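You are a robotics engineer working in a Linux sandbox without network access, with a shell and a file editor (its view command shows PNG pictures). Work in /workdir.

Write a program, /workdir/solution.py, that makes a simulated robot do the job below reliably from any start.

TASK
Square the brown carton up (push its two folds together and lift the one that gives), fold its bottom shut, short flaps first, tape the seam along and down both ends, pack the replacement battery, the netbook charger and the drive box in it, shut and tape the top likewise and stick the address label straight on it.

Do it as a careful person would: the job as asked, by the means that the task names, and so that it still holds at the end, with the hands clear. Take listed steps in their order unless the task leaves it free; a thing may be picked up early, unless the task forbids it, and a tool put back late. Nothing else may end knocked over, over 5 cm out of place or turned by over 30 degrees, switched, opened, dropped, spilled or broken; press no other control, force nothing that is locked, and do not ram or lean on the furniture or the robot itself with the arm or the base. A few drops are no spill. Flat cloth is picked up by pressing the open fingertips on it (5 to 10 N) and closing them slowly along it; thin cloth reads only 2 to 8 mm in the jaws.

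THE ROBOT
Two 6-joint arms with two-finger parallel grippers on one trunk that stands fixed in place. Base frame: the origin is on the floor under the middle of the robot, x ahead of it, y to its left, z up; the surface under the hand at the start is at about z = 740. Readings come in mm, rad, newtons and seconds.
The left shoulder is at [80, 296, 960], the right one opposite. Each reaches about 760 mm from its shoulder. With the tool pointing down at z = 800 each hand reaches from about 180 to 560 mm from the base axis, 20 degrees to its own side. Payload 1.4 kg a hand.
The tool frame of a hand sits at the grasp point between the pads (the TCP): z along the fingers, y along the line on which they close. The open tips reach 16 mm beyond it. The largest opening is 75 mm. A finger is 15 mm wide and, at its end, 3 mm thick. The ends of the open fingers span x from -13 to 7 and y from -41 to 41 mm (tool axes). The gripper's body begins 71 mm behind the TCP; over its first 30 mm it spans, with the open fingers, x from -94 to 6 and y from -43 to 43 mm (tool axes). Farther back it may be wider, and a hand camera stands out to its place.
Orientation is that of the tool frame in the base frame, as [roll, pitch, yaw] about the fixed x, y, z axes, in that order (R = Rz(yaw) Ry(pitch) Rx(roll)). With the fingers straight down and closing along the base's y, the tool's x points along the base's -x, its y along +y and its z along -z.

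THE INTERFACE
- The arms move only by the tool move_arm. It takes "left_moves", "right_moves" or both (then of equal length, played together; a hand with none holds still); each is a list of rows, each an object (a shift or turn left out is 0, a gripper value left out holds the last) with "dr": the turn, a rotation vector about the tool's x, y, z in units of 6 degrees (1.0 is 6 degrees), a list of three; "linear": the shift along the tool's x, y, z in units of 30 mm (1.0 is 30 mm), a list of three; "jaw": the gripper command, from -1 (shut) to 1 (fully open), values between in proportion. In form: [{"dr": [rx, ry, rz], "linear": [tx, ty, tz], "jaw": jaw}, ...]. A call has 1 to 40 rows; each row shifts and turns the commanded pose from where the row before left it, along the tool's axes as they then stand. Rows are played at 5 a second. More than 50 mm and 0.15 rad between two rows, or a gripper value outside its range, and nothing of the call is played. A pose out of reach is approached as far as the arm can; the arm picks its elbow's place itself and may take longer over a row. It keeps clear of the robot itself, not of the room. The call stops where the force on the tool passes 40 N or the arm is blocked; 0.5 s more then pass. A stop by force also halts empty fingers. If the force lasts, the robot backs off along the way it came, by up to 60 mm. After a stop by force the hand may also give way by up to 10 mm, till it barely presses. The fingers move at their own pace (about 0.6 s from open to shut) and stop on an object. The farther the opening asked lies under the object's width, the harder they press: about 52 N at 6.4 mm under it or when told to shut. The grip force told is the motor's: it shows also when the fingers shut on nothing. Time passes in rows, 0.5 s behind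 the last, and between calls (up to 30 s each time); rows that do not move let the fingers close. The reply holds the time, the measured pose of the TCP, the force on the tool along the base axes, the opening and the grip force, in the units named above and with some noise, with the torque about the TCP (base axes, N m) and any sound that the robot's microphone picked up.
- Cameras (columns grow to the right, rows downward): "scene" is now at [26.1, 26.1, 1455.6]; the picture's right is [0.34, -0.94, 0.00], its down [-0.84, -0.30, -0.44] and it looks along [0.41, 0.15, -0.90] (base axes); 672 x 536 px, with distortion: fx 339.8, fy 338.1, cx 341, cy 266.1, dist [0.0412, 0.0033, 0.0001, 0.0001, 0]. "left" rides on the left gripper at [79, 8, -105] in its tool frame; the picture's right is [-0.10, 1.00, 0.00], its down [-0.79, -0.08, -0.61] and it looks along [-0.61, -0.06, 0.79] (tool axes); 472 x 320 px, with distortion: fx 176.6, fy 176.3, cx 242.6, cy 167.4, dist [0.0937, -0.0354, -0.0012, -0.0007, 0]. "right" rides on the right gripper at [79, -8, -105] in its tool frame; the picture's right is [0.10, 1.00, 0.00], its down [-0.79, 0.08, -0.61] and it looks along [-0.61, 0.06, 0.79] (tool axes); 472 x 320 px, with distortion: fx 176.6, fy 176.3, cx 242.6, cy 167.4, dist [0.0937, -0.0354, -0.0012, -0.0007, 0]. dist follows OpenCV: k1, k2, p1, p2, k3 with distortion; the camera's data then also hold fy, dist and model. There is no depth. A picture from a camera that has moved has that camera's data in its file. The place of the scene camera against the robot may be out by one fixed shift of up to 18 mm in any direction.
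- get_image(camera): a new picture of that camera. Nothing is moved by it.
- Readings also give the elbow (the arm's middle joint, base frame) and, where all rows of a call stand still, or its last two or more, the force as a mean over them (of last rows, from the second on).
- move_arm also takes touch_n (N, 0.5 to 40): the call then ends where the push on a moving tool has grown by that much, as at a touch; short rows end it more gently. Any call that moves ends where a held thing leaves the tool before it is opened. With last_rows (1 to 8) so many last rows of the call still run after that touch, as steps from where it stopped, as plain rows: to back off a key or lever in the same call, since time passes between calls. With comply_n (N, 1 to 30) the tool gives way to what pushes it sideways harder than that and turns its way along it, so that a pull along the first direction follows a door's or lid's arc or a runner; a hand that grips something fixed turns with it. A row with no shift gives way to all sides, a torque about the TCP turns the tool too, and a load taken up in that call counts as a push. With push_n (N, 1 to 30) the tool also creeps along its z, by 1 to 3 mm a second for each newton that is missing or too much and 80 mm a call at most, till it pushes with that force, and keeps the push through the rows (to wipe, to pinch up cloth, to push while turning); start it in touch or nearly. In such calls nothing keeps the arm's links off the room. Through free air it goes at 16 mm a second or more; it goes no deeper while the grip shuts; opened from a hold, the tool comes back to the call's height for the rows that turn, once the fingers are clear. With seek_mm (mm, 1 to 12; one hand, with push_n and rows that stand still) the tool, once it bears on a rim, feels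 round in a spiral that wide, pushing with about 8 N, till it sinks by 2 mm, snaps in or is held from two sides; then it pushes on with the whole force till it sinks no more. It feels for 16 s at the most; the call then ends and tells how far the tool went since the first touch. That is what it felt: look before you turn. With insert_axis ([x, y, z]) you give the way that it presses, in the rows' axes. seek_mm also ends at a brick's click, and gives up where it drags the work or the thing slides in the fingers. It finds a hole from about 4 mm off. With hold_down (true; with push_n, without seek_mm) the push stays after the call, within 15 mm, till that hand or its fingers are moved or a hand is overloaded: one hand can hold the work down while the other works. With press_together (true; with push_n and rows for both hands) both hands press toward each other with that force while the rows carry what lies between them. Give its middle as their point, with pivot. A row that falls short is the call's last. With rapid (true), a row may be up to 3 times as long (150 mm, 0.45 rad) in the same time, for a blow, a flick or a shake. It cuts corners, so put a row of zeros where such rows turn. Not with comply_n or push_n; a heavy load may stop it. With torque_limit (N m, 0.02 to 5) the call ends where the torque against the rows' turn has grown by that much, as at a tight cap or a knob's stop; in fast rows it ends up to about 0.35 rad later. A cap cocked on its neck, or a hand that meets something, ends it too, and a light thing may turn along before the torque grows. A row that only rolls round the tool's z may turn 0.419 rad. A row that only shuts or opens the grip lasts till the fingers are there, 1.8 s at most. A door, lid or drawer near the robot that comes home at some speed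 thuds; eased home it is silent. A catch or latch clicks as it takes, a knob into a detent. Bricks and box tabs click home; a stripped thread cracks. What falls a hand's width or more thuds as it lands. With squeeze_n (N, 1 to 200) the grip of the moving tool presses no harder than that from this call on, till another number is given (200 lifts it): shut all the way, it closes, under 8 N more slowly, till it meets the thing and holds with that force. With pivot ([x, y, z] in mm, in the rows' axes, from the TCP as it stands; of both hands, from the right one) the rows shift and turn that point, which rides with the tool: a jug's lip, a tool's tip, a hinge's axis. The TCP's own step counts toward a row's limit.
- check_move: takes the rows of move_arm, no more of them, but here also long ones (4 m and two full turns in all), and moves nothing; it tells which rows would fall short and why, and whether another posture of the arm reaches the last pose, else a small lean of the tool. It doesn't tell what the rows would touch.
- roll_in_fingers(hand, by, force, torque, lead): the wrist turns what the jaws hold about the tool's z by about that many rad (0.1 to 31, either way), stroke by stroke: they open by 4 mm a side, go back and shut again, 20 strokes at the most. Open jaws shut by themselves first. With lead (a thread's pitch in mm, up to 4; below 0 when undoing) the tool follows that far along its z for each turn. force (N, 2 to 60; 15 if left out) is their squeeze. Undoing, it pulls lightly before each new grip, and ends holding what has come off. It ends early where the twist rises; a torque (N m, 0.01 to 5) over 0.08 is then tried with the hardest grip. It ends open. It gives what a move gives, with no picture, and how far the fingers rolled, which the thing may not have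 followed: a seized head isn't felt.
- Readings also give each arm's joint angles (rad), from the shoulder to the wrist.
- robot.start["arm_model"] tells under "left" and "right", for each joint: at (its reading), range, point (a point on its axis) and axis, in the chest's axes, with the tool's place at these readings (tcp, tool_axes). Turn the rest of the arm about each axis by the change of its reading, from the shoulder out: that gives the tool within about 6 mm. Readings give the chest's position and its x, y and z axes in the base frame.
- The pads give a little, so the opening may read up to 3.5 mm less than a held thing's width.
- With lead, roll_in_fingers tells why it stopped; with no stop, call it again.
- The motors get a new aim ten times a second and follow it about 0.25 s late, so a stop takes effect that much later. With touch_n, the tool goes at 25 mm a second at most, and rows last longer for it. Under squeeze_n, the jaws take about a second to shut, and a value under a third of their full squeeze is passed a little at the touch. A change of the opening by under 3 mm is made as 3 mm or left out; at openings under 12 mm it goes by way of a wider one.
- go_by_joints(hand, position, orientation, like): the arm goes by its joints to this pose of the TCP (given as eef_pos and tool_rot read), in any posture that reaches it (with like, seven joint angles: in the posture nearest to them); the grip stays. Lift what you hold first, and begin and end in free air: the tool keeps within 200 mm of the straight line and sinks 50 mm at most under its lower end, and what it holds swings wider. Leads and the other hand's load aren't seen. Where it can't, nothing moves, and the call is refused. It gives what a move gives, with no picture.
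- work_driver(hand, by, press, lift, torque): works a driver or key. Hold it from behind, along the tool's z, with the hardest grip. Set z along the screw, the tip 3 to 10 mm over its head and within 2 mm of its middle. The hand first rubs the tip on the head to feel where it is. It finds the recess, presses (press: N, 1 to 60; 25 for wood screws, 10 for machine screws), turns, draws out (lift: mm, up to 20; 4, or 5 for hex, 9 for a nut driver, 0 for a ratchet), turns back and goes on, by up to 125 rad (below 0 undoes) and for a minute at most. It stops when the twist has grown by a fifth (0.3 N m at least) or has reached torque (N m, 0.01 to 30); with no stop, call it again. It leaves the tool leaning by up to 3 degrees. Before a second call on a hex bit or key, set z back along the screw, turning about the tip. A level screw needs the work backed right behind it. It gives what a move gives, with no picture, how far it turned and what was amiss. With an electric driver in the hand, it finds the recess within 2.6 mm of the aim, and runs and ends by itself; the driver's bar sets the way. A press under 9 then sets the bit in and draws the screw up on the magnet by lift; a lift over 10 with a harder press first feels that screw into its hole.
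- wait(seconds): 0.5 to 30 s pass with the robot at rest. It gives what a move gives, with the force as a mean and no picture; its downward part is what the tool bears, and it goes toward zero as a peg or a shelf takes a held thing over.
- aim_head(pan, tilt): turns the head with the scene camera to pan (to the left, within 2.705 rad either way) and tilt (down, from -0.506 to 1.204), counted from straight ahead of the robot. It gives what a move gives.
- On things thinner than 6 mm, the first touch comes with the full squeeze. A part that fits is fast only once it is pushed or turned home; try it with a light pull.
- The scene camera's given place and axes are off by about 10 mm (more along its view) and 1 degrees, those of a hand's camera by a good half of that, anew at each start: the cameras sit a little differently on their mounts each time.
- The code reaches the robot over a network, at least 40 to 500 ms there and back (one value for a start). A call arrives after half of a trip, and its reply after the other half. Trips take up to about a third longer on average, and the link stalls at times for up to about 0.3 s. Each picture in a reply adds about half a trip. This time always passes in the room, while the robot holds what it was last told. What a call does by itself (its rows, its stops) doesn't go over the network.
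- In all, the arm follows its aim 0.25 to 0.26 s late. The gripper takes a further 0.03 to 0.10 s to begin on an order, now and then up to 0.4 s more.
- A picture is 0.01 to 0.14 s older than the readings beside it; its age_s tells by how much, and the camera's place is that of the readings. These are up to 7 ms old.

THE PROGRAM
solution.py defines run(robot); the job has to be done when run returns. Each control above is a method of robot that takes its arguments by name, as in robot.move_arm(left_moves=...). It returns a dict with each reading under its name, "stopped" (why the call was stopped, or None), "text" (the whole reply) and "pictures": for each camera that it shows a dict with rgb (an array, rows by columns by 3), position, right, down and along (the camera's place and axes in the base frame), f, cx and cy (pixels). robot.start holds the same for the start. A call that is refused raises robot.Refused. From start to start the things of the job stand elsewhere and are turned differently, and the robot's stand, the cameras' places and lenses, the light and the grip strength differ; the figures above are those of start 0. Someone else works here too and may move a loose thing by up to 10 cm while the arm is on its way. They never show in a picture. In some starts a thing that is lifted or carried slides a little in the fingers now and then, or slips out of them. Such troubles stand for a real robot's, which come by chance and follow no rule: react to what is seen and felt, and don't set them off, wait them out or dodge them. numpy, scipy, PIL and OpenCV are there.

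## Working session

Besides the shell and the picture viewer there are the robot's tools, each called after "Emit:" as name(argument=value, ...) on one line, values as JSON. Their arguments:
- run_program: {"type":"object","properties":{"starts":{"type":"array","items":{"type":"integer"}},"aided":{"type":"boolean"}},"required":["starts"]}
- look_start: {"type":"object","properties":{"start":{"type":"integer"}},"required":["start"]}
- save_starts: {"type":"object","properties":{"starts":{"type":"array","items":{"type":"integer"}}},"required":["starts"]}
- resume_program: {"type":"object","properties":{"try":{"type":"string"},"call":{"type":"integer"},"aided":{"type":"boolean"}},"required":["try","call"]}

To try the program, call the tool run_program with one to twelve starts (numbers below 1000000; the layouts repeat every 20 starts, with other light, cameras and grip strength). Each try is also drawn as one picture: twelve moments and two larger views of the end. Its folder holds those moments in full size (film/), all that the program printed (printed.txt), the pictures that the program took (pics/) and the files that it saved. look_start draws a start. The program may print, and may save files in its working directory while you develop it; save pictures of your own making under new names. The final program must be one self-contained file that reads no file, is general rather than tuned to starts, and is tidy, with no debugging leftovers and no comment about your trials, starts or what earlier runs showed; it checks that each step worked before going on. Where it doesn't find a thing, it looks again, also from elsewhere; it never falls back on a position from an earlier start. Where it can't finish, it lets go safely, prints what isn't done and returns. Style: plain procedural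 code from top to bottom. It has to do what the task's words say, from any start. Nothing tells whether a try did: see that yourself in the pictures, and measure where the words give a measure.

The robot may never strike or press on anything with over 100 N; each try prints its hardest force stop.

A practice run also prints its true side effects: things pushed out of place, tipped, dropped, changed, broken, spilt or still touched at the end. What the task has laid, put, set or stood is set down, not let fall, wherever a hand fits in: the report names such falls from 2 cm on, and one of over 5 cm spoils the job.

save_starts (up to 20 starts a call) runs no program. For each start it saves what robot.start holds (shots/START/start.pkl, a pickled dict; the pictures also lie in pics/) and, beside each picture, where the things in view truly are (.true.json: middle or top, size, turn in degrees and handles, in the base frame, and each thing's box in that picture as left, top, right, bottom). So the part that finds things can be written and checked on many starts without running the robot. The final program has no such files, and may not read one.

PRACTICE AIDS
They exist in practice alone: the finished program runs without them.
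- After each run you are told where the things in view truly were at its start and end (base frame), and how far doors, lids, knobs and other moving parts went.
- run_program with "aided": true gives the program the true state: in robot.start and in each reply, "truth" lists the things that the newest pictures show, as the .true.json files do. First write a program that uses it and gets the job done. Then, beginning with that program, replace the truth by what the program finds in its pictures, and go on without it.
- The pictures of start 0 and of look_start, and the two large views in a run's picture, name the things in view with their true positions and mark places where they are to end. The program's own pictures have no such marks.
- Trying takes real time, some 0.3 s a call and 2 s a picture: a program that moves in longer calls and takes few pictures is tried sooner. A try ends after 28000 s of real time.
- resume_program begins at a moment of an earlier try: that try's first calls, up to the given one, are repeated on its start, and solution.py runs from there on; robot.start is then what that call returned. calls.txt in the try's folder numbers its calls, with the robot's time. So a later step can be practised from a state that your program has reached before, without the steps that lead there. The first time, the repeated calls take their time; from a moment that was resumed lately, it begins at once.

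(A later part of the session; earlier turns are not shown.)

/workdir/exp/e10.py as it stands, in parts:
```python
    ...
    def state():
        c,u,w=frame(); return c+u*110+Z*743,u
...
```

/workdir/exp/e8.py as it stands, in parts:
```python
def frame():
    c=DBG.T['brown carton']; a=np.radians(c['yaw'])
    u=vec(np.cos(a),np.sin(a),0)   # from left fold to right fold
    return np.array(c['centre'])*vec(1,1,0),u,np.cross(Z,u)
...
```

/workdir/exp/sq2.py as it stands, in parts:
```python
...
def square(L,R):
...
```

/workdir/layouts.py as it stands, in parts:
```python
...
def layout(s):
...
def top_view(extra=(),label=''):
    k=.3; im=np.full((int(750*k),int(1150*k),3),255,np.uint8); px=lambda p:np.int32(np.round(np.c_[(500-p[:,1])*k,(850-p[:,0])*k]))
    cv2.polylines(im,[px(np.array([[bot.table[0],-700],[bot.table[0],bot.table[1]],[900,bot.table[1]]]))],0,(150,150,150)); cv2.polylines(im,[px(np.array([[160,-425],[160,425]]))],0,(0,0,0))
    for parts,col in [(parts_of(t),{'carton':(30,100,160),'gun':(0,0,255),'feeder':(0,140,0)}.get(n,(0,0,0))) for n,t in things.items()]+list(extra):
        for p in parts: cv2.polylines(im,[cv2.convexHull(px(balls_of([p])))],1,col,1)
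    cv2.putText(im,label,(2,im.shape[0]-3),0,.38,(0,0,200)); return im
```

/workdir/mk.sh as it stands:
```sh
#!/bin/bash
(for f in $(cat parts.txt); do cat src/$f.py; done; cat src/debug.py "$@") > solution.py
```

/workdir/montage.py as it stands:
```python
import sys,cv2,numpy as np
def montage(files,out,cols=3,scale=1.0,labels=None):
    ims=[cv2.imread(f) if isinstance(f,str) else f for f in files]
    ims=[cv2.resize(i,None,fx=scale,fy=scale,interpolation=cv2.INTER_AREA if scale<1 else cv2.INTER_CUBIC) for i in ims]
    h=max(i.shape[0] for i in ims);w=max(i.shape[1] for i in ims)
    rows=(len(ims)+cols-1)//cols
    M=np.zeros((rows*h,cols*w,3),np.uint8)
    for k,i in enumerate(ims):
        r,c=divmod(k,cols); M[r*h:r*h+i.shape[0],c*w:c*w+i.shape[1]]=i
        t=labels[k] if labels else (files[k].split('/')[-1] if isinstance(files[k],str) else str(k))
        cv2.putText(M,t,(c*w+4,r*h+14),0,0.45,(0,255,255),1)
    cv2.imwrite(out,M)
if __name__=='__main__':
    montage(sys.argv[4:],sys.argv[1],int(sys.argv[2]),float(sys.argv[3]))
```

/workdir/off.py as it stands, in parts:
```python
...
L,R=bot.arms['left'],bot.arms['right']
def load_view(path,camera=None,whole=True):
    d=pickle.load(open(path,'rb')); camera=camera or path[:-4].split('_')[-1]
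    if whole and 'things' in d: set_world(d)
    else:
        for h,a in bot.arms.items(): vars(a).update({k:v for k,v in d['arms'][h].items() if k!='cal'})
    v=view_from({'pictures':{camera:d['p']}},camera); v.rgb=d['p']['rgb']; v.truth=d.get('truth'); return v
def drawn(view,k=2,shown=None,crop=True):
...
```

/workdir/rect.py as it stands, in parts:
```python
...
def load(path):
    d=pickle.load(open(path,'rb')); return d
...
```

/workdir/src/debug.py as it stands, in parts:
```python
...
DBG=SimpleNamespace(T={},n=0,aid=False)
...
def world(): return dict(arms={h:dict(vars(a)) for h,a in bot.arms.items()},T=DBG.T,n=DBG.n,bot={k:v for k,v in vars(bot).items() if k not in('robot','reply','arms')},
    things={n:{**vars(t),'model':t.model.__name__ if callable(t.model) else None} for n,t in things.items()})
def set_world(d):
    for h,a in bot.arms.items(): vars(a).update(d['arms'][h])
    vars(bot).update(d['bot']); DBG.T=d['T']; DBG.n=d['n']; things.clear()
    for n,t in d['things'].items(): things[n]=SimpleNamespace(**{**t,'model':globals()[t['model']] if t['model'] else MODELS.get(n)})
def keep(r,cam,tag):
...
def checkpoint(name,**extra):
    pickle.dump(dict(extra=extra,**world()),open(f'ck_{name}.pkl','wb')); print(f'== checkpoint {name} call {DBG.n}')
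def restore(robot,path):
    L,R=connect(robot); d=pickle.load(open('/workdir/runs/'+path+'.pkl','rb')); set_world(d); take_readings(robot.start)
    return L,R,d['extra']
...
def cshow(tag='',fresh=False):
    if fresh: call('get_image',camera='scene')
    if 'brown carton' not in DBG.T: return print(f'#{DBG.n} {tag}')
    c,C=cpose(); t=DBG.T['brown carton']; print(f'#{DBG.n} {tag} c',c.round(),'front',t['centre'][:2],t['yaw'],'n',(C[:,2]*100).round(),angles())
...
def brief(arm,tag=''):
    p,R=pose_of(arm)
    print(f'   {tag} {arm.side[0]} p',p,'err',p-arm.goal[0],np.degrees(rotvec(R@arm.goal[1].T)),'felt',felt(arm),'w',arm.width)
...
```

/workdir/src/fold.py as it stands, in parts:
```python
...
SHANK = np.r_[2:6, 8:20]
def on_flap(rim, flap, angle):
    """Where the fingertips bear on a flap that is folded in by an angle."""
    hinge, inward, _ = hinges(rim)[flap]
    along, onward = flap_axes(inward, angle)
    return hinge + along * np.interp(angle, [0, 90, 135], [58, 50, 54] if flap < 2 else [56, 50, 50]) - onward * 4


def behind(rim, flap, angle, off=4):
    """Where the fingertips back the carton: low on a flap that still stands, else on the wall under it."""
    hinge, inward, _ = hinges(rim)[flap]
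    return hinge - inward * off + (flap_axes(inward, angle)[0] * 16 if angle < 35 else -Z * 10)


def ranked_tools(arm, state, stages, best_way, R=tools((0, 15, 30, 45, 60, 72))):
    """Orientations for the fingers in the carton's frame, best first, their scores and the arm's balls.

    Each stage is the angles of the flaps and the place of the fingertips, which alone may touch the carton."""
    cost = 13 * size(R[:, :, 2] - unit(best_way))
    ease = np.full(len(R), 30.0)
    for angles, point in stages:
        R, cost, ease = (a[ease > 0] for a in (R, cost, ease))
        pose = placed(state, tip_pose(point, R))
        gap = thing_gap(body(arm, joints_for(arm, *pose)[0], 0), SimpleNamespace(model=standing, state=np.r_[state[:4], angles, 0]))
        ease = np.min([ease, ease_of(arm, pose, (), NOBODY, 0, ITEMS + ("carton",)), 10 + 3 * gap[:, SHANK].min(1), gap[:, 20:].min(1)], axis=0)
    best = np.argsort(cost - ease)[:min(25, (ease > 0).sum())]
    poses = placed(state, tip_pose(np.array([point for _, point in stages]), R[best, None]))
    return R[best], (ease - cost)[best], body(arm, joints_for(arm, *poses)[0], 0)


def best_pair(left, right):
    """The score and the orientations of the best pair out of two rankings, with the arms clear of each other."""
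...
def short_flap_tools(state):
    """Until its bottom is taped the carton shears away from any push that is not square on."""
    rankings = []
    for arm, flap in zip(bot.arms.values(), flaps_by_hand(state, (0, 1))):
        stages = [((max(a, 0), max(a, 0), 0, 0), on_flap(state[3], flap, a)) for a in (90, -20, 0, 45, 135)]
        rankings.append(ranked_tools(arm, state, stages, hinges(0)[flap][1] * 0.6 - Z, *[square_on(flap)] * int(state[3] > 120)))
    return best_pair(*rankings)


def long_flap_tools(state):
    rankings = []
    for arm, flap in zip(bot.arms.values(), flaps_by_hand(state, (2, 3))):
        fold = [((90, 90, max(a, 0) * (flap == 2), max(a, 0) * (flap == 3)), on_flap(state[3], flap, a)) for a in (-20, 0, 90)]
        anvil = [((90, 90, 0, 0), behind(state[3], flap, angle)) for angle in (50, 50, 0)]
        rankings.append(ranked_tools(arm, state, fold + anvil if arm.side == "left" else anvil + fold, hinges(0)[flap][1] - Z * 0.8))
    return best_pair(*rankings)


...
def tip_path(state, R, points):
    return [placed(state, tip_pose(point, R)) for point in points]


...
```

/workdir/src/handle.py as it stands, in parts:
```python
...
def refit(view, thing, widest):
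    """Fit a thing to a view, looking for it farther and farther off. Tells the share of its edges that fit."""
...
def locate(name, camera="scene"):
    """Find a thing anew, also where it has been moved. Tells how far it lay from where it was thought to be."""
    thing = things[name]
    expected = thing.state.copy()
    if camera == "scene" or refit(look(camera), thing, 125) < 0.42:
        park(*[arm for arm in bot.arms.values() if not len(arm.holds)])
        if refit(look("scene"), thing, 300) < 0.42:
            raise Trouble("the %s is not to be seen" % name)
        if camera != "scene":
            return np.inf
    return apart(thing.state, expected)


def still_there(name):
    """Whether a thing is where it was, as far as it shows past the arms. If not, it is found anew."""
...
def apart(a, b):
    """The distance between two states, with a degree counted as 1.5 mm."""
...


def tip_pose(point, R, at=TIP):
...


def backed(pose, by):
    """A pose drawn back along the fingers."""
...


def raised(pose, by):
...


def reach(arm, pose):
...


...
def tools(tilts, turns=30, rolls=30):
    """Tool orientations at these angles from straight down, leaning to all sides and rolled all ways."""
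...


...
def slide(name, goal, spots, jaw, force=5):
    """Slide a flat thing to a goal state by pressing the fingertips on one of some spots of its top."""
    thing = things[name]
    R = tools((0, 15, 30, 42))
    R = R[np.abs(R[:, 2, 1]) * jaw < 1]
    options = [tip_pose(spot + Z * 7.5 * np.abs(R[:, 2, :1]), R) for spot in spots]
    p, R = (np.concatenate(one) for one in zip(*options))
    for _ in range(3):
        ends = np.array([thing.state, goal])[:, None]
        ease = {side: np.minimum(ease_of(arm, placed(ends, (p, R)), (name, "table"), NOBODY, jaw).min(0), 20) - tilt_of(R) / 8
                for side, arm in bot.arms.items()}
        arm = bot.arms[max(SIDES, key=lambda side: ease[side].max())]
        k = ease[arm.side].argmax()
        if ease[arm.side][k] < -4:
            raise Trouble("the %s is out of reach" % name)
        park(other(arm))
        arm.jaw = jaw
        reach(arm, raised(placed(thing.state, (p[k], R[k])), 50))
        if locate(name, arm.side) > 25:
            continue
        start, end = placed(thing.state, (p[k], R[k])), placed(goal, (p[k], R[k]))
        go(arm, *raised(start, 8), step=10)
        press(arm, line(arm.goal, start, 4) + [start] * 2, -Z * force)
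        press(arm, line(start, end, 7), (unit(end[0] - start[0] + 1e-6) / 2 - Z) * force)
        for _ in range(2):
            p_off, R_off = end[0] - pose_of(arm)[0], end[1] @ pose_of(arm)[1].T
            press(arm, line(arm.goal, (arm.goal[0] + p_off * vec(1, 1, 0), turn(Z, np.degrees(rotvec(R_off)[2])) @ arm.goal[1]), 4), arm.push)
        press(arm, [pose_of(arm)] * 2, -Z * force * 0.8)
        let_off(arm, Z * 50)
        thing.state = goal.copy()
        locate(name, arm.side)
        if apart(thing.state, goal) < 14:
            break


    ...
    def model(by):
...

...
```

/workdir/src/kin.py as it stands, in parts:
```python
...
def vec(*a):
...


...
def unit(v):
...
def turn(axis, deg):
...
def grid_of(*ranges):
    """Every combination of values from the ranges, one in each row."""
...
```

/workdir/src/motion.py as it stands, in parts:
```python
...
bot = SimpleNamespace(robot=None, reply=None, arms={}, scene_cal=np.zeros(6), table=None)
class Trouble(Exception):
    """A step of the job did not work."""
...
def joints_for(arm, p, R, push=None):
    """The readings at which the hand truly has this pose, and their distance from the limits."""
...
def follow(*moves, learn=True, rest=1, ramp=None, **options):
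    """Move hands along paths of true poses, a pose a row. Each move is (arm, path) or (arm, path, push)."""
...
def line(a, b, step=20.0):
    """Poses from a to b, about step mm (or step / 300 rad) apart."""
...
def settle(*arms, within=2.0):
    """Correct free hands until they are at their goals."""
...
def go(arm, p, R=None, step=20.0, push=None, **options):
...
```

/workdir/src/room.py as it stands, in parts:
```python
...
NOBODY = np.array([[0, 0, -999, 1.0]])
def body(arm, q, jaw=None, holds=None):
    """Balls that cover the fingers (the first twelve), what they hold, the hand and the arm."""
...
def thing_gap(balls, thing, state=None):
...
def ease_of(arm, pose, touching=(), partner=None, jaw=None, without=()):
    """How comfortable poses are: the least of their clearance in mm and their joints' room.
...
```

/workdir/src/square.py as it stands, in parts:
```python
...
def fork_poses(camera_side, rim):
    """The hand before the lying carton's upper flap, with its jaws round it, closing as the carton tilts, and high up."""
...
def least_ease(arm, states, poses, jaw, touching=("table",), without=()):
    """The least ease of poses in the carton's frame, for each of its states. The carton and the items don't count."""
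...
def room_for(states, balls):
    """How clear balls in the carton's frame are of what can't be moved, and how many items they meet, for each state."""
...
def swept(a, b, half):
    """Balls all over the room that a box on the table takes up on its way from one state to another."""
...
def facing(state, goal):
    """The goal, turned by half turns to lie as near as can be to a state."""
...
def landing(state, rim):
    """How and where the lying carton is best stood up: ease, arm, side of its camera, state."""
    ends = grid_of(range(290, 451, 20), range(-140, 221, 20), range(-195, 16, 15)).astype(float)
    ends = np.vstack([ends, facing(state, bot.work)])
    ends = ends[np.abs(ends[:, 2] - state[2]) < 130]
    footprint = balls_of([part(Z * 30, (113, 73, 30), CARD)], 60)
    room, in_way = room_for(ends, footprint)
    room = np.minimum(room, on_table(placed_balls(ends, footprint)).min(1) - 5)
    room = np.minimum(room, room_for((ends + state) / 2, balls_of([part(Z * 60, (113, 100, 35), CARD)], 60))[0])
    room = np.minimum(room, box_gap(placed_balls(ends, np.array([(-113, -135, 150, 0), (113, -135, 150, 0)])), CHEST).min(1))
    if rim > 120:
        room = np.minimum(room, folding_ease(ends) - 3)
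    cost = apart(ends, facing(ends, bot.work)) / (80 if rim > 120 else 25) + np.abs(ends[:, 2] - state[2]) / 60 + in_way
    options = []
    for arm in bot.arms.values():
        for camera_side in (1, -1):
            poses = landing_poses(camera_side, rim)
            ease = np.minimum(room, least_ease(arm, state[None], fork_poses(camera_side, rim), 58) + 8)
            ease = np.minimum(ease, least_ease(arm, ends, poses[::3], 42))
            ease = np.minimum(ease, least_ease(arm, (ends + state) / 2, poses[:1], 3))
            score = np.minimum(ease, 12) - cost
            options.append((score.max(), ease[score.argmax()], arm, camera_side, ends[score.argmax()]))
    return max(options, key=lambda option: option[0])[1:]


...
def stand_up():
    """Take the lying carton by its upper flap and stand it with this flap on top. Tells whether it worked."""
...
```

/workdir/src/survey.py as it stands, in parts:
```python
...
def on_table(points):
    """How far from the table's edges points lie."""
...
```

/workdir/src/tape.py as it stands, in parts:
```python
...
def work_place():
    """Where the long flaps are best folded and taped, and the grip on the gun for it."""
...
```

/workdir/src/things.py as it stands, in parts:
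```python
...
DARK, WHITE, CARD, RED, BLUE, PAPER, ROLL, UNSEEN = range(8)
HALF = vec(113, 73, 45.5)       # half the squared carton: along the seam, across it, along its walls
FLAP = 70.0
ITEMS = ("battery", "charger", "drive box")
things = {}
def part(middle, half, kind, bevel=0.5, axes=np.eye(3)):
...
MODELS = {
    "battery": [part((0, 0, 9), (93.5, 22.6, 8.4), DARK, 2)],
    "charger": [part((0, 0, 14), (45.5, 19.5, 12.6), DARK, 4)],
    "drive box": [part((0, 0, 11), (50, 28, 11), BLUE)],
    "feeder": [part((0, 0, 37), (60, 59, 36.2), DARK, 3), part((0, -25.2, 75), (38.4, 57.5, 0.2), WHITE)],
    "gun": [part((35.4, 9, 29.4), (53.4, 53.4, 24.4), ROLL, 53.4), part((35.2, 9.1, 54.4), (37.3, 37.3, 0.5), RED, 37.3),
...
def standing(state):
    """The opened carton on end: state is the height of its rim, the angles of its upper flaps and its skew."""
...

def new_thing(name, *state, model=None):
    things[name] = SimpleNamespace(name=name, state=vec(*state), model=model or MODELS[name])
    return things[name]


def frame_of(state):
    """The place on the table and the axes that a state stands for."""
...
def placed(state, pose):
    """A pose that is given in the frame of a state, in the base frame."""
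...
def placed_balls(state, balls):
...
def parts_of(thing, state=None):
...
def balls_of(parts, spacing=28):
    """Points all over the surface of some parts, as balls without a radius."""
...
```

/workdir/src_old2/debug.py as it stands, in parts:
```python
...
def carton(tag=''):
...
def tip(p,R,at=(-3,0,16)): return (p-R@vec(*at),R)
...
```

```bash
cd /workdir; export OMP_NUM_THREADS=1 OPENBLAS_NUM_THREADS=1; cat > t20.py <<'E'
exec(open('off.py').read()); exec(open('layouts.py').read())
Ws={}; ims=[]
for s in range(20):
    if not layout(s): continue
    t=time.time(); W,gr=work_place(); bot.work=W; bot.grip=gr; Ws[s]=(W,gr)
    c=SimpleNamespace(model=standing,state=np.r_[W,94,0,0,0,0,0])
    ims.append(top_view([(parts_of(c),(255,0,0))],'%d %s'%(s,W)))
pickle.dump(Ws,open('tmp/W.pkl','wb'))
while len(ims)%4: ims.append(ims[0]*0)
cv2.imwrite('tmp/a.png',np.vstack([np.hstack(ims[i:i+4]) for i in range(0,len(ims),4)]))
E
time python t20.py
```

```text
work [425.  40. 175.] [-59.   14.1  22.9] 30.34162188360437 21.312347804442666
work [455.   0. 150.] [ 7.8 20.6 23.2] 118.87706008958436 21.423190223217034
work [455.   0. 150.] [ 7.8 20.6 20.3] 25.39830072224987 21.788304689451323
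work [455. -20. 150.] [ 4.  20.5 26.6] 32.5309268707268 21.398798790064077
work [470.  60. 155.] [15.  27.  29.1] 40.65195946132603 20.51697662994367
work [455. -20. 150.] [ 4.  20.5 26.6] 127.7576605167717 21.398798790064077
work [455.   0. 150.] [ 7.8 20.6 23.2] 78.91330294337578 21.423190223217034
work [455. -80. 150.] [-57.4  20.5  26.5] 108.31512542858299 21.32595331090998
work [425. 120. 175.] [ 4.4 14.3 20.4] 61.665340992053004 21.609195667941755
work [425.  20. 170.] [-59.   14.1  22.8] 52.941173561074166 23.855322403147802
work [455. -20. 150.] [ 4.  20.5 26.6] 70.20762296555581 21.398798790064077
real	2m11.194s
user	1m47.023s
sys	0m23.252s
```

View /workdir/tmp/a.png

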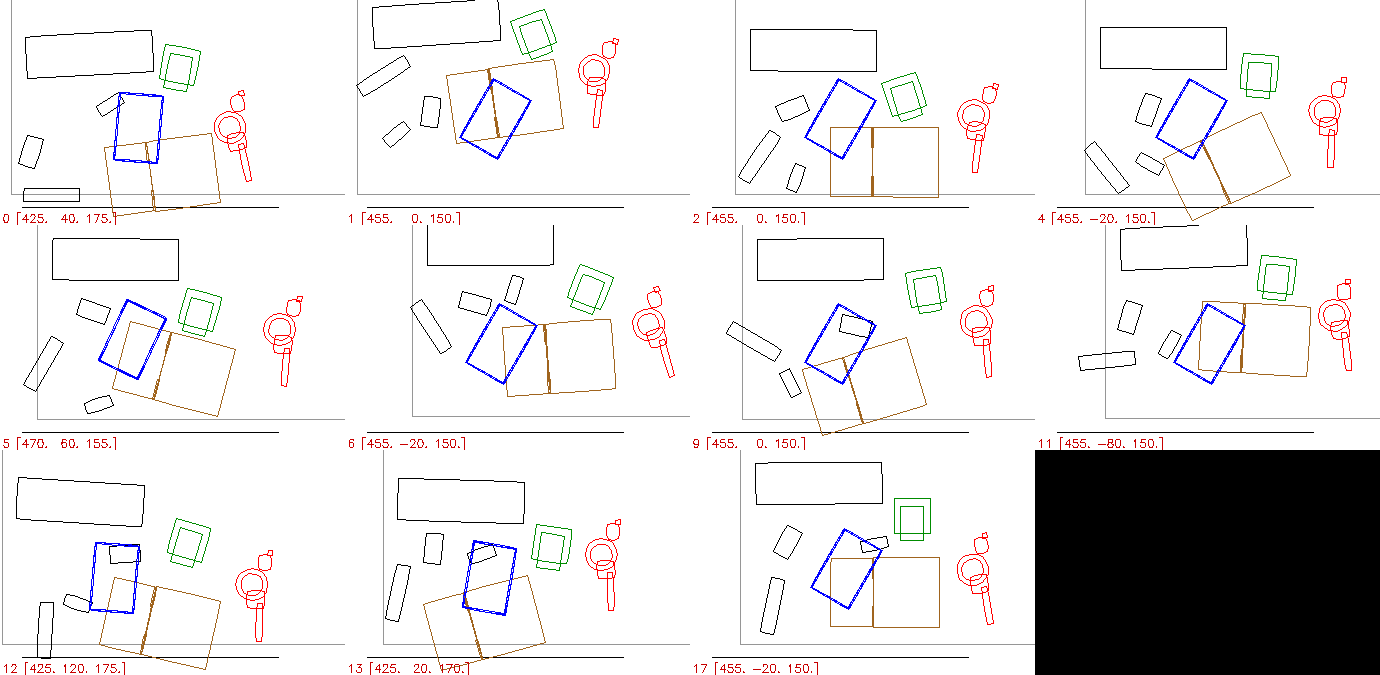

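```bash
cd /workdir; export OMP_NUM_THREADS=1 OPENBLAS_NUM_THREADS=1; python - <<'E'
s=open('src/fold.py').read()
s=s.replace('''    Each stage is the angles of the flaps and the place of the fingertips, which alone may touch the carton."""''','''    Each stage is the carton's parts and the place of the fingertips, which alone may touch it."""''')
s=s.replace("for angles, point in stages:","for parts, point in stages:")
s=s.replace("SimpleNamespace(model=standing, state=np.r_[state[:4], angles, 0]))","SimpleNamespace(model=parts, state=state))")
s=s.replace("stages = [((max(a, 0), max(a, 0), 0, 0), on_flap(state[3], flap, a))","stages = [(standing([state[3], max(a, 0), max(a, 0), 0, 0, 0]), on_flap(state[3], flap, a))")
s=s.replace("""        fold = [((90, 90, max(a, 0) * (flap == 2), max(a, 0) * (flap == 3)), on_flap(state[3], flap, a)) for a in (-20, 0, 90)]
        anvil = [((90, 90, 0, 0), behind(state[3], flap, angle)) for angle in (50, 50, 0)]""","""        fold = [(standing([state[3], 90, 90, max(a, 0) * (flap == 2), max(a, 0) * (flap == 3), 0]), on_flap(state[3], flap, a)) for a in (-20, 0, 90)]
        anvil = [(standing([state[3], 90, 90, 0, 0, 0]), behind(state[3], flap, angle)) for angle in (50, 50, 0)]""")
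open('src/fold.py','w').write(s)
E
cat > src/tip.py <<'E'

# ---------------------------------------------------------------- tipping the carton on its side
# It tips toward +y of its frame. One hand pushes high up; the other first blocks its foot and then lowers it.


def tipped(angle, y, z):
    """A point of the carton, measured from the edge on which it turns, when it has tipped by an angle."""
    return Y * HALF[1] + turn(-X, angle) @ vec(0, y, z)


def pushing(angle):
    return tipped(angle, -2 * HALF[1] - 3, 142)


def catching(angle):
    return tipped(angle, np.interp(angle, [0, 20, 26, 40, 48], [5, 5, 9, 16, 4]), np.interp(angle, [20, 34, 84], [24, 122, 132]))


def tipped_carton(angle):
    return [part(tipped(angle, -HALF[1], 82), (113, 73, 82), CARD, axes=turn(-X, angle))]


def tipping_space():
    return balls_of([part((0, 155, 30), (113, 82, 30), CARD), part((0, 290, 15), (45, 55, 15), CARD)], 40)


def tipping_arms(state):
    """The arm that pushes and the one that catches."""
    return list(bot.arms.values())[::-1 if frame_of(state)[1][1, 1] > 0 else 1]


def tipping_tools(state):
    pusher, catcher = tipping_arms(state)
    pushes = [(tipped_carton(angle), pushing(angle)) for angle in (0, 20, 42, 42, 42)]
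    catches = [(tipped_carton(angle), catching(angle)) for angle in (0, 20, 48)] + [([part(-Z * 99, (1, 1, 1), CARD)], catching(84) + Y * y) for y in (0, 55)]
    return best_pair(ranked_tools(pusher, state, pushes, Y - Z), ranked_tools(catcher, state, catches, -Y - Z * 0.8, tools((38, 45, 52, 60), 15)))


def on_its_side(state):
    return state[..., :3] + frame_of(state)[1][..., 1] * (HALF[1] + FLAP + HALF[2])


def tipping_ease(states):
    """How clear the carton stays as it tips from each state, and how well its flap can be taken then."""
    lain = on_its_side(states)
    fork = np.max([least_ease(arm, lain, fork_poses(camera_side, 94)[::3], 58) for arm in bot.arms.values() for camera_side in (1, -1)], axis=0)
    return np.min([fork, room_for(states, tipping_space())[0] - 8, on_table(placed_balls(states, tipping_space()[:40])).min(1) + 10], axis=0)
E
sed -i 's/tape/tape tip/' parts.txt; cat parts.txt; sed -n '1,/^def least_ease/p' src/square.py | tail -45; grep -n "def on_table" -A4 src/*.py
cat > t21.py <<'E'
exec(open('off.py').read()); exec(open('layouts.py').read())
layout(6); 
for n in ('feeder','gun','leaflet'): del things[n]
for x,y,az in [(455,0,150),(455,-80,150),(425,40,175),(425,120,175),(400,0,150),(380,0,170),(380,-60,170)]:
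    for side in (0,180):
        st=vec(x,y,az-180+side); t=time.time(); sc,pair=tipping_tools(st)
        print(st,'left' if side==0 else 'right','ease',tipping_ease(st[None]),'tools %.0f'%sc,*([] if pair is None else [x for R in pair for x in ((R[:,2]*10).round(),(R[:,0]*10).round())]),'t%.1f'%(time.time()-t))
E
python t21.py
```

```text
kin motion things room vision survey handle square fold tape tip
# point along -y.

CAMERA_NEAR = tool_axes(-Z, -Y)
FOLD_JAW = 50.0
OUTER_TIP = vec(0, -FOLD_JAW / 2, 16)       # the finger that bears on the right fold


def at_left_fold(x, z):
    return tip_pose(vec(x - 113, 0, z), turn(Y, -30) @ CAMERA_NEAR)


def at_right_fold(angle, x=0.0, z=0.0):
    """The right hand at the rising fold, when the end walls stand at an angle."""
    fold = vec(110 + x, 0, z) + 140 * turn(-Y, angle)[:, 0] + np.interp(angle, [0, 90], [0, 3]) * X - np.interp(angle, [20, 90], [0, 4]) * Z
    return tip_pose(fold, turn(Y, np.interp(angle, [20, 90], [18, 3])) @ CAMERA_NEAR, OUTER_TIP)


def pinching(camera_side, hinge, angle):
    """The hand that holds a long flap whose hinge is at a place, with the fingers at an angle down from +y."""
    return backed((hinge, turn(X, -angle) @ tool_axes(Y, X * camera_side)), 35)


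def fork_poses(camera_side, rim):
    """The hand before the lying carton's upper flap, with its jaws round it, closing as the carton tilts, and high up."""
    R = pinching(camera_side, Z, 50)[1]

    def at_edge(jaw):
        """The flap's edge rests on the lower pad, and the carton tilts about its far end as the jaws bend the flap."""
        bend = 50 - np.degrees(np.arctan(max(jaw - 3, 0) / 41))
        hinge = Y * (rim - HALF[2]) + turn(X, -0.9 * max(bend - 15, 0)) @ vec(0, -rim, 144.5)
        return hinge + turn(X, -max(bend, 0)) @ vec(0, -FLAP, -1.5) + turn(X, -50) @ vec(0, 25, jaw / 2), R

    around = raised(at_edge(51), 3)
    return [backed(around, 45), around] + [at_edge(jaw) for jaw in np.linspace(32, 0, 10)] + [
        pinching(camera_side, vec(0, 40, np.hypot(rim, 146) + 30), 56)]


def landing_poses(camera_side, rim):
    """The hand that sets the hanging carton on an edge, lets it come upright about this edge and leaves, in its frame then."""
    arc = [pinching(camera_side, vec(0, -73, 0) + turn(X, 90 - angle) @ vec(0, 144.5, rim), 77) for angle in np.linspace(65, 90, 9)]
    arc = [(p + vec(0, 1.2, 0.5) * k, R) for k, (p, R) in enumerate(arc)]
    return [raised(arc[0], 34)] + arc + [raised(arc[-1], 50)]


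def least_ease(arm, states, poses, jaw, touching=("table",), without=()):
src/survey.py:121:def on_table(points):
src/survey.py-122-    """How far from the table's edges points lie."""
src/survey.py-123-    return np.minimum(points[..., 0] - bot.table[0], bot.table[1] - points[..., 1])
src/survey.py-124-
src/survey.py-125-
[455.   0. -30.] left ease [-88.2] tools -99 t0.1
[455.   0. 150.] right ease [-100.1] tools -99 t0.1
[455. -80. -30.] left ease [-56.4] tools -99 t0.1
[455. -80. 150.] right ease [-93.7] tools -99 t0.1
[425.  40.  -5.] left ease [-81.2] tools -99 t0.1
[425.  40. 175.] right ease [-76.7] tools -99 t0.1
[425. 120.  -5.] left ease [-57.4] tools -99 t0.1
[425. 120. 175.] right ease [18.8] tools -99 t0.1
[400.   0. -30.] left ease [-68.4] tools -99 t0.1
[400.   0. 150.] right ease [-69.7] tools -99 t0.1
[380.   0. -10.] left ease [0.8] tools -99 t0.1
[380.   0. 170.] right ease [-70.4] tools -99 t0.1
[380. -60. -10.] left ease [14.] tools -99 t0.1
[380. -60. 170.] right ease [-73.] tools -99 t0.1
```

```bash
cd /workdir; export OMP_NUM_THREADS=1 OPENBLAS_NUM_THREADS=1; sed -n 1,45p src/kin.py; cat > t21.py <<'E'
exec(open('off.py').read()); exec(open('layouts.py').read())
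layout(6); 
for n in ('feeder','gun','leaflet'): del things[n]
ys=np.arange(240,-261,-40)
print('fork ease by LYING place; y:',ys)
for yaw in (-90,-60,-45,-30,-15,0,15,150,165,180,195,210):
  for x in (320,380,440,500):
    st=grid_of((x,),ys,(yaw,)).astype(float)
    e=np.array([least_ease(arm, st, fork_poses(c, 94)[::3], 58) for arm in bot.arms.values() for c in (1, -1)])
    print('%4d %d'%(yaw,x),' '.join('  . ' if v<0 else '%s%-3d'%('LlRr'[k],min(v,30)) for v,k in zip(e.max(0),e.argmax(0))))
E
python t21.py
```

```text
from types import SimpleNamespace

import cv2
import numpy as np
from scipy.ndimage import maximum_filter1d
from scipy.spatial.transform import Rotation as Rot

# ---------------------------------------------------------------- geometry and the arms' kinematics
# Lengths are in mm. A pose is (position, axes). Most functions also take stacks of their arguments.

X, Y, Z = np.eye(3)
SIDES = ("left", "right")
JOINT_LO = np.array([-2.583, -1.536, 0.035, -1.536, 0.035, -2.059])
JOINT_HI = np.array([3.019, 2.059, 3.054, 1.536, 3.107, 2.059])
TOOL0 = np.array([[0., 0, 1], [0, 1, 0], [-1, 0, 0]])


def vec(*a):
    return np.array(a, float)


def size(v):
    return np.linalg.norm(v, axis=-1)


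def unit(v):
    return np.asarray(v, float) / size(v)[..., None]


def turn(axis, deg):
    v = unit(axis) * np.radians(deg)[..., None]
    return Rot.from_rotvec(v.reshape(-1, 3)).as_matrix().reshape(v.shape + (3,))


def rotvec(R):
    return Rot.from_matrix(R).as_rotvec()


def back(R):
    return np.swapaxes(R, -1, -2)


def apply(R, v):
    return (R @ np.asarray(v, float)[..., None])[..., 0]

fork ease by LYING place; y: [ 240  200  160  120   80   40    0  -40  -80 -120 -160 -200 -240]
 -90 320 L4   l3   l3   l3   l3   R3   l3   l3   R3   R3   R3   R3   r4  
 -90 380 l28  l30  l30  l30  l30  R30  l30  l30  R30  R30  R30  R30  R28 
 -90 440 l30  l30  l30  l30  l30  l30  l30  R30  R30  R30  R30  R30  R30 
 -90 500 l30  l30  l30  l30  l30  l30  l22  R30  R30  R30  R30  R30  R30 
 -60 320 l19  l20  l20  l20  l20  l12  R10  r18  r20  r18  r18  r20  r19 
 -60 380 l30  l30  l30  R30  R30  R30  R30  R30  R30  r29  r30  r30  r30 
 -60 440 l30  l30  l30  l30  R30  R30  R30  R30  R30  r30  r30  r30  r30 
 -60 500 l30  l30  l30  l30  r29  R30  R30  R30  r30  r30  r30  r30  r30 
 -45 320 l30  l27  R20  r24  r30  r30  r30  r29  r27  r27  r29  r30  r30 
 -45 380 l30  l30  R30  R30  R30  R30  r30  r30  r30  r30  r30  r30  r30 
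 -45 440 l30  l30  l28  r30  R30  r30  r30  r30  r30  r30  r30  r30  r30 
 -45 500 l30  l30  l20    .  R27  r30  r30  r30  r30  r30  r30  r30  r30 
 -30 320 l19  r30  r30  r30  r30  r30  r30  r30  r30  r30  r30  r30  r30 
 -30 380 l22  R17  R30  r30  r30  r30  r30  r30  r30  r30  r30  r30  r30 
 -30 440 l22  l10  R18  R27  r30  r30  r30  r30  r30  r30  r30  r30  r30 
 -30 500 l17  l0     .  R11  R13  r21  r30  r30  r30  r30  r30  r30  r30 
 -15 320 R17  r27  r30  r30  r30  r30  r30  r30  r30  r30  r30  r30  r30 
 -15 380 l0   R17  r21  r30  r30  r30  r30  r30  r30  r30  r30  r30  r30 
 -15 440   .    .  R3     .  r25  r30  r30  r30  r30  r30  r30  r30  r28 
 -15 500   .    .    .    .    .    .  r12  r22  r29  r30  r29  r24  r18 
   0 320 R1   r8   r30  r30  r30  r30  r30  r30  r30  r30  r30  r24  r15 
   0 380   .    .    .  r21  r30  r30  r30  r30  r30  r30  r28  r19  r9  
   0 440   .    .    .    .    .  r16  r30  r30  r30  r27  r18  r8     . 
   0 500   .    .    .    .    .    .    .    .    .    .    .    .    . 
  15 320   .    .  r9   r30  r30  r30  r30  r30  r30  r23  r15  r7     . 
  15 380   .    .    .    .  r14  r26  r29  r26  r19  r11  r4     .    . 
  15 440   .    .    .    .    .    .    .  r3     .    .    .    .    . 
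  15 500   .    .    .    .    .    .    .    .    .    .    .    .    . 
 150 320   .    .    .  L2   L7   L12  L17  L20  L17    .    .    .    . 
 150 380   .    .    .    .    .    .    .    .    .    .    .    .    . 
 150 440   .    .    .    .    .    .    .    .    .    .    .    .    . 
 150 500   .    .    .    .    .    .    .    .    .    .    .    .    . 
 165 320   .  L7   L15  L23  L30  L30  L30  L30  L30  L30  L9     .    . 
 165 380   .    .  L4   L11  L19  L26  L29  L26  L14    .    .    .    . 
 165 440   .    .    .    .    .  L3     .    .    .    .    .    .    . 
 165 500   .    .    .    .    .    .    .    .    .    .    .    .    . 
 180 320 L15  L24  L30  L30  L30  L30  L30  L30  L30  L30  L30  L8   l1  
 180 380 L9   L19  L28  L30  L30  L30  L30  L30  L30  L21    .    .    . 
 180 440   .  L8   L18  L27  L30  L30  L30  L16    .    .    .    .    . 
 180 500   .    .    .    .    .    .    .    .    .    .    .    .    . 
 195 320 L30  L30  L30  L30  L30  L30  L30  L30  L30  L30  L30  L27  l17 
 195 380 L30  L30  L30  L30  L30  L30  L30  L30  L30  L30  L21  l17  R0  
 195 440 L28  L30  L30  L30  L30  L30  L30  L30  L25    .  l3     .    . 
 195 500 L18  L24  L29  L30  L29  L22  L12    .    .    .    .    .    . 
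 210 320 L30  L30  L30  L30  L30  L30  L30  L30  L30  L30  L30  L30  R19 
 210 380 L30  L30  L30  L30  L30  L30  L30  L30  L30  L30  l30  l17  R22 
 210 440 L30  L30  L30  L30  L30  L30  L30  L30  L30  l27  l18  R10  R22 
 210 500 L30  L30  L30  L30  L30  L30  L30  L21  l13  l11    .  R0   R17 
```

```bash
cd /workdir; export OMP_NUM_THREADS=1 OPENBLAS_NUM_THREADS=1; cat > t21.py <<'E'
exec(open('off.py').read()); exec(open('layouts.py').read())
layout(6); 
for n in ('feeder','gun','leaflet'): del things[n]
st=vec(370,-60,-30)
def dbg(arm,stages,R):
    tot=np.full(len(R),99.)
    for parts,point in stages:
        pose=placed(st,tip_pose(point,R)); gap=thing_gap(body(arm,joints_for(arm,*pose)[0],0),SimpleNamespace(model=parts,state=st))
        e=np.array([ease_of(arm,pose,(),NOBODY,0,ITEMS+('carton',)),ease_of(arm,pose,('table',),NOBODY,0,ITEMS+('carton',)),10+3*gap[:,SHANK].min(1),gap[:,20:].min(1)])
        tot=np.minimum(tot,e[1:].min(0)); print(point.round(),(e>0).sum(1),e.max(1).round(),(e[1:].min(0)>0).sum(),(tot>0).sum(),tot.max().round())
pusher,catcher=tipping_arms(st); print(pusher.side)
dbg(pusher,[(tipped_carton(a),pushing(a)) for a in (0,20,42)],tools((0,15,30,45,60,72)))
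dbg(catcher,[(tipped_carton(a), catching(a)) for a in (0, 20, 48)] + [([part(-Z * 99, (1, 1, 1), CARD)], catching(84) + Y * y) for y in (0, 55)],tools((38, 45, 52, 60), 15))
E
python t21.py
```

```text
right
[  0. -76. 142.] [320 320 440 666] [ 75.  75.  94. 144.] 255 255 48.0
[  0. -18. 184.] [281 281 500 690] [ 85.  85.  95. 148.] 248 212 48.0
[  0.  57. 205.] [219 219 549 649] [101. 101.  97. 151.] 198 160 48.0
[ 0. 78. 24.] [383 383 251 504] [ 25.  72.  97. 142.] 94 94 56.0
[ 0. 86. 21.] [378 378  66 348] [21. 68. 60. 96.] 19 19 36.0
[  0. 168.  81.] [409 409  27 575] [ 81.  97.  32. 113.] 20 0 -0.0
[  0. 205.  10.] [ 338  338 1152 1152] [ 10.  57. 779. 378.] 338 0 -5.0
[  0. 260.  10.] [ 335  335 1152 1152] [ 11.  57. 926. 427.] 335 0 -7.0
```

```bash
cd /workdir; export OMP_NUM_THREADS=1 OPENBLAS_NUM_THREADS=1; sed -i 's/ease = np.min(\[ease, ease_of(arm, pose, (), NOBODY, 0, ITEMS + ("carton",)), 10 + 3/ease = np.min([ease, ease_of(arm, pose, ("table",), NOBODY, 0, ITEMS + ("carton",)), 10 + 3/' src/fold.py
cat > src/tip.py <<'E'

# ---------------------------------------------------------------- tipping the carton on its side
# It tips toward +y of its frame. One hand pushes high up; the other first blocks its foot and then lets it down its fingers.


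def tipped(angle, y, z):
    """A point of the carton, measured from the edge on which it turns, when it has tipped by an angle."""
    return Y * HALF[1] + turn(-X, angle) @ vec(0, y, z)


def pushing(angle):
    return tipped(angle, -2 * HALF[1] - 3, 142)


def catching(angle):
    return tipped(angle, np.interp(angle, [0, 18, 24, 36, 50], [6, 6, 11, 22, 4]), np.interp(angle, [18, 34, 50], [24, 120, 134]))


def tipped_carton(angle):
    return [part(tipped(angle, -HALF[1], 82), (113, 73, 82), CARD, axes=turn(-X, angle))]


def tipping_arms(state):
    """The arm that pushes and the one that catches."""
    return list(bot.arms.values())[::-1 if frame_of(state)[1][1, 1] > 0 else 1]


def tipping_tools(state):
    pusher, catcher = tipping_arms(state)
    pushes = [(tipped_carton(angle), pushing(angle)) for angle in (0, 18, 42, 42, 42)]
    catches = [(tipped_carton(angle), point) for angle, point in (
        (0, catching(0)), (18, catching(18)), (40, catching(50)), (0, catching(85)), (0, catching(85) + Y * 55))]
    return best_pair(ranked_tools(pusher, state, pushes, Y - Z), ranked_tools(catcher, state, catches, -Y - Z * 0.7, tools((45, 52, 60), 15)))


def tipping_space():
    return balls_of([part((0, 82, 30), (113, 155, 30), CARD), part((0, 290, 15), (45, 55, 15), CARD)], 40)


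def on_its_side(state):
    return state[..., :3] + frame_of(state)[1][..., 1] * (HALF[1] + FLAP + HALF[2])


def tipping_place(now):
    """A state near the carton's from which it can be tipped, and then taken by its flap."""
    states = now[:3] + np.vstack([grid_of(range(-160, 41, 20), range(-180, 181, 20), np.arange(-30, 31, 10) + half) for half in (0, 180)])
    cost = apart(states, facing(states, now)) / 25
    clear, in_way = room_for(states, tipping_space())
    ease = np.min([clear - 8, room_for((states + facing(states, now)) / 2, balls_of([part(Z * 30, (113, 73, 30), CARD)], 60))[0],
                   on_table(placed_balls(states, balls_of([part(Y * 82, (113, 155, 1), CARD)], 400))).min(1) - 8], axis=0)
    states, cost, ease, in_way = (a[ease > 0] for a in (states, cost, ease, in_way))
    fork = [least_ease(arm, on_its_side(states), fork_poses(side, 94)[::3], 58) for arm in bot.arms.values() for side in (1, -1)]
    score = np.minimum(np.minimum(ease, np.max(fork, axis=0) - 5), 15) - cost - 1.5 * in_way
    best = np.argsort(-score)[:14]
    k=best[np.argmax([score[k] + min(tipping_tools(states[k])[0], 14) for k in best])]; print('tipping',states[k],'score %.0f way %d tools %.0f'%(score[k],in_way[k],tipping_tools(states[k])[0]))
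    return states[best[np.argmax([score[k] + min(tipping_tools(states[k])[0], 14) for k in best])]]
E
cat > t21.py <<'E'
exec(open('off.py').read()); exec(open('layouts.py').read())
Ws=pickle.load(open('tmp/W.pkl','rb')); ims=[]
for s,(W,gr) in Ws.items():
    layout(s); bot.work=W; t=time.time(); print(s,W,end=' '); T=tipping_place(W); del things['carton']
    e,arm,cs,end=landing(on_its_side(T),94); print('      land',round(e),arm.side,cs,end,'short',round(short_flap_tools(np.r_[end,94])[0]),'t%.0f'%(time.time()-t))
    P=lambda m,st:parts_of(SimpleNamespace(model=m,state=st))
    ims.append(top_view([(P(standing,np.r_[W,94,0,0,0,0,0]),(255,0,0)),(P(standing,np.r_[T,94,0,0,0,0,0]),(255,0,255)),(P(lying,np.r_[on_its_side(T),94,0,0,0,0,0]),(200,200,0))],'%d %s'%(s,W)))
while len(ims)%4: ims.append(ims[0]*0)
cv2.imwrite('tmp/a.png',np.vstack([np.hstack(ims[i:i+4]) for i in range(0,len(ims),4)]))
E
python t21.py
```

```text
0 [425.  40. 175.] tipping [405. 120. 165.] score 10 way 1 tools 14
      land 4 left 1 [425.  40. 175.] short -8 t5
1 [455.   0. 150.] tipping [395. -80. 320.] score 11 way 0 tools 15
      land -53 right 1 [455.   0. 330.] short 15 t5
2 [455.   0. 150.] tipping [375. -40. 330.] score 8 way 2 tools 25
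      land -53 right 1 [455.   0. 330.] short 15 t6
4 [455. -20. 150.] tipping [375. -60. 330.] score 10 way 1 tools 25
      land 11 right 1 [455. -20. 330.] short 15 t6
5 [470.  60. 155.] tipping [410. 100. 165.] score 11 way 1 tools 27
      land -77 left 1 [470.  60. 155.] short -20 t6
6 [455. -20. 150.] tipping [355.  40. 180.] score 10 way 0 tools 28
      land -89 right -1 [455. -20. 150.] short 15 t6
9 [455.   0. 150.] tipping [375. -80. 330.] score 9 way 1 tools 25
      land 13 right 1 [455.   0. 330.] short 15 t5
11 [455. -80. 150.] tipping [ 415. -140.  320.] score 11 way 1 tools 15
      land 2 right 1 [455. -80. 330.] short 15 t5
12 [425. 120. 175.] tipping [405. 160. 165.] score 10 way 2 tools 26
      land 15 left 1 [425. 120. 175.] short -57 t5
13 [425.  20. 170.] tipping [345. 120. 180.] score 10 way 0 tools 27
      land -65 left 1 [425.  20. 170.] short -6 t5
17 [455. -20. 150.] tipping [395.  80. 170.] score 10 way 0 tools 28
      land -101 left 1 [455. -20. 150.] short 15 t6
```

```bash
cd /workdir; export OMP_NUM_THREADS=1 OPENBLAS_NUM_THREADS=1; cat > t22.py <<'E'
exec(open('off.py').read())
v=load_view('runs/058_start33/taped.pkl','scene'); c=things['carton']; print(c.state); c.state[4:]=[90,90,90,90,0]; s0=c.state.copy(); ims=[]
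for d in ((0,0,0),(20,-20,10),(60,60,-20),(-90,30,25)):
    c.state=s0.copy(); c.state[:3]+=d; refit(v,c,300); ims.append(drawn(v,3,[c]))
h=max(i.shape[0] for i in ims); cv2.imwrite('tmp/a.png',np.hstack([np.pad(i,((0,h-i.shape[0]),(0,0),(0,0))) for i in ims]))
E
python t22.py
```

```text
[418.1  25.2 172.7 161.   88.6  85.2  90.   90.    2. ]
   fit carton scene 0.35 0.57 0.58 0.57 [428.6  12.1 182.  161.   89.9  90.   83.8  87.2  -0.6]
   fit carton scene 0.46 0.59 0.59 0.59 [428.5  12.2 182.1 161.   89.9  89.9  83.6  87.1  -0.6]
   fit carton scene 0.35 0.20 0.53 0.53 [428.5  12.2 182.1 161.   89.9  89.9  83.6  87.1  -0.6]
   fit carton scene 0.24 0.37 0.51 0.52 [428.5  12.2 182.1 161.   89.9  89.9  83.6  87.1  -0.6]
```

```bash
cd /workdir; export OMP_NUM_THREADS=1 OPENBLAS_NUM_THREADS=1; python - <<'E'
s=open('src/handle.py').read()
s=s.replace('''    thing = things[name]
    R = tools((0, 15, 30, 42))''','''    thing = things[name]
    flat = thing.model is MODELS[name]
    R = tools((0, 15, 30, 42))''')
s=s.replace('''        if locate(name, arm.side) > 25:
            continue
        start, end''','''        if locate(name, arm.side) > 25 if flat else not still_there(name):
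            continue
        start, end''')
s=s.replace('''        thing.state = goal.copy()
        locate(name, arm.side)
        if apart(thing.state, goal) < 14:''','''        thing.state[:3] = goal[:3]; cshow('slid',DBG.aid)
        locate(name, arm.side if flat else "scene")
        if apart(thing.state, goal) < 14:''')
s=s.replace("ends = np.array([thing.state, goal])[:, None]","ends = np.array([thing.state[:3], goal[:3]])[:, None]")
s=s.replace('"""Slide a flat thing to a goal state','"""Slide a thing to a goal state')
open('src/handle.py','w').write(s)
s=open('src/things.py').read()
s=s.replace('''def new_thing(name''','''def taped(rim):
    return standing([rim, 90, 90, 90, 90, 0])


def new_thing(name''')
open('src/things.py','w').write(s)
s=open('src/square.py').read()
s=s.replace('''    ends = grid_of(range(290, 451, 20), range(-140, 221, 20), range(-195, 16, 15)).astype(float)
    ends = np.vstack([ends, facing(state, bot.work)])
    ends = ends[np.abs(ends[:, 2] - state[2]) < 130]
''','''    ends = np.vstack([grid_of(range(290, 451, 20), range(-140, 221, 20), 15 * (round(state[2] / 15) + np.arange(-8, 9))), facing(state, bot.work)])
''')
open('src/square.py','w').write(s)
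s=open('src/tip.py').read()
s=s.replace("cost = apart(states, facing(states, now)) / 25","cost = apart(states, facing(states, now)) / 25 + 4 * (apart(states, facing(states, now)) > 1)")
s+='''

def tip_over():
    """Slide the upturned carton to where there is room, and lay it on its side."""
    carton = things["carton"]
    for trial in range(5):
        state = tipping_place(carton.state)
        goal = facing(carton.state, state)
        if apart(goal, carton.state) > 1 and trial < 3:
            clear(np.vstack([swept(carton.state, goal, (113, 73, 30)), placed_balls(state, tipping_space())]))
            trailing = 25 * unit(carton.state[:2] - goal[:2] + 1e-6) @ frame_of(goal)[1][:2, :2]
            slide("carton", goal, [vec(*trailing, 164)], 75, 4)
            continue
        state = facing(state, carton.state)
        clear(placed_balls(state, tipping_space()))
        hands = list(zip(tipping_arms(state), tipping_tools(state)[1], (pushing, catching)))
        for (arm, R, point), off in zip(hands, (-22, 22)):
            arm.jaw = 0
            reach(arm, placed(state, tip_pose(point(0) + Y * off, R)))
        if still_there("carton"):
            break
    else:
        raise Trouble("the carton does not stay in its place")
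    (pusher, pusher_R, _), (catcher, catcher_R, _) = hands
    checkpoint('t'); print([(R[:,2].round(1),R[:,0].round(1)) for _,R,_ in hands])
    go(catcher, *tip_path(state, catcher_R, [catching(0)])[0], step=6)
    go(pusher, *tip_path(state, pusher_R, [pushing(0) - Y * 5])[0], step=6)
    settle(pusher, catcher)
    for a, b in ((0, 18), (18, 34), (34, 43)):
        angles = np.arange(a, b, 1.5) + 1.5
        follow((pusher, tip_path(state, pusher_R, map(pushing, angles))),
               (catcher, tip_path(state, catcher_R, map(catching, np.interp(angles, [0, 30, 40], [0, 30, 50])))), learn=False)
        cshow('tip%d'%b,DBG.aid); brief(pusher); brief(catcher)
    follow((catcher, tip_path(state, catcher_R, map(catching, np.arange(52, 86, 2.5)))), learn=False)
    cshow('low',DBG.aid); brief(catcher)
    follow((catcher, tip_path(state, catcher_R, [catching(85) * vec(1, 1, 0) + vec(0, y, 6) for y in range(4, 61, 4)])), learn=False)
    cshow('out',DBG.aid); brief(catcher)
    new_thing("carton", *on_its_side(state), 94, 0, 0, 0, 0, 0, model=lying)
    follow(*[(arm, line(arm.goal, raised(backed(arm.goal, 30), 30))) for arm in (pusher, catcher)])
    locate("carton")
'''
open('src/tip.py','w').write(s)
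s=open('src/debug.py').read()
s=s.replace("'model':t.model.__name__ if callable(t.model) else None}","'model':t.model.__name__ if callable(t.model) else None if t.model is MODELS.get(n) else t.model}")
s=s.replace("'model':globals()[t['model']] if t['model'] else MODELS.get(n)}","'model':globals()[t['model']] if isinstance(t['model'],str) else t['model'] or MODELS.get(n)}")
open('src/debug.py','w').write(s)
E
cat > exp/f7.py <<'E'
def run(robot):
    L,R,_=restore(robot,'058_start33/ck_j'); DBG.aid=True
    new_thing('carton',*things['carton'].state[:3],model=taped(161)); locate('carton')
    tip_over(); cshow('lying',True); checkpoint('k')
    assert stand_up(); locate('carton'); cshow('up',True); checkpoint('l')
E
./mk.sh exp/f7.py
```

```text
(no output)
```

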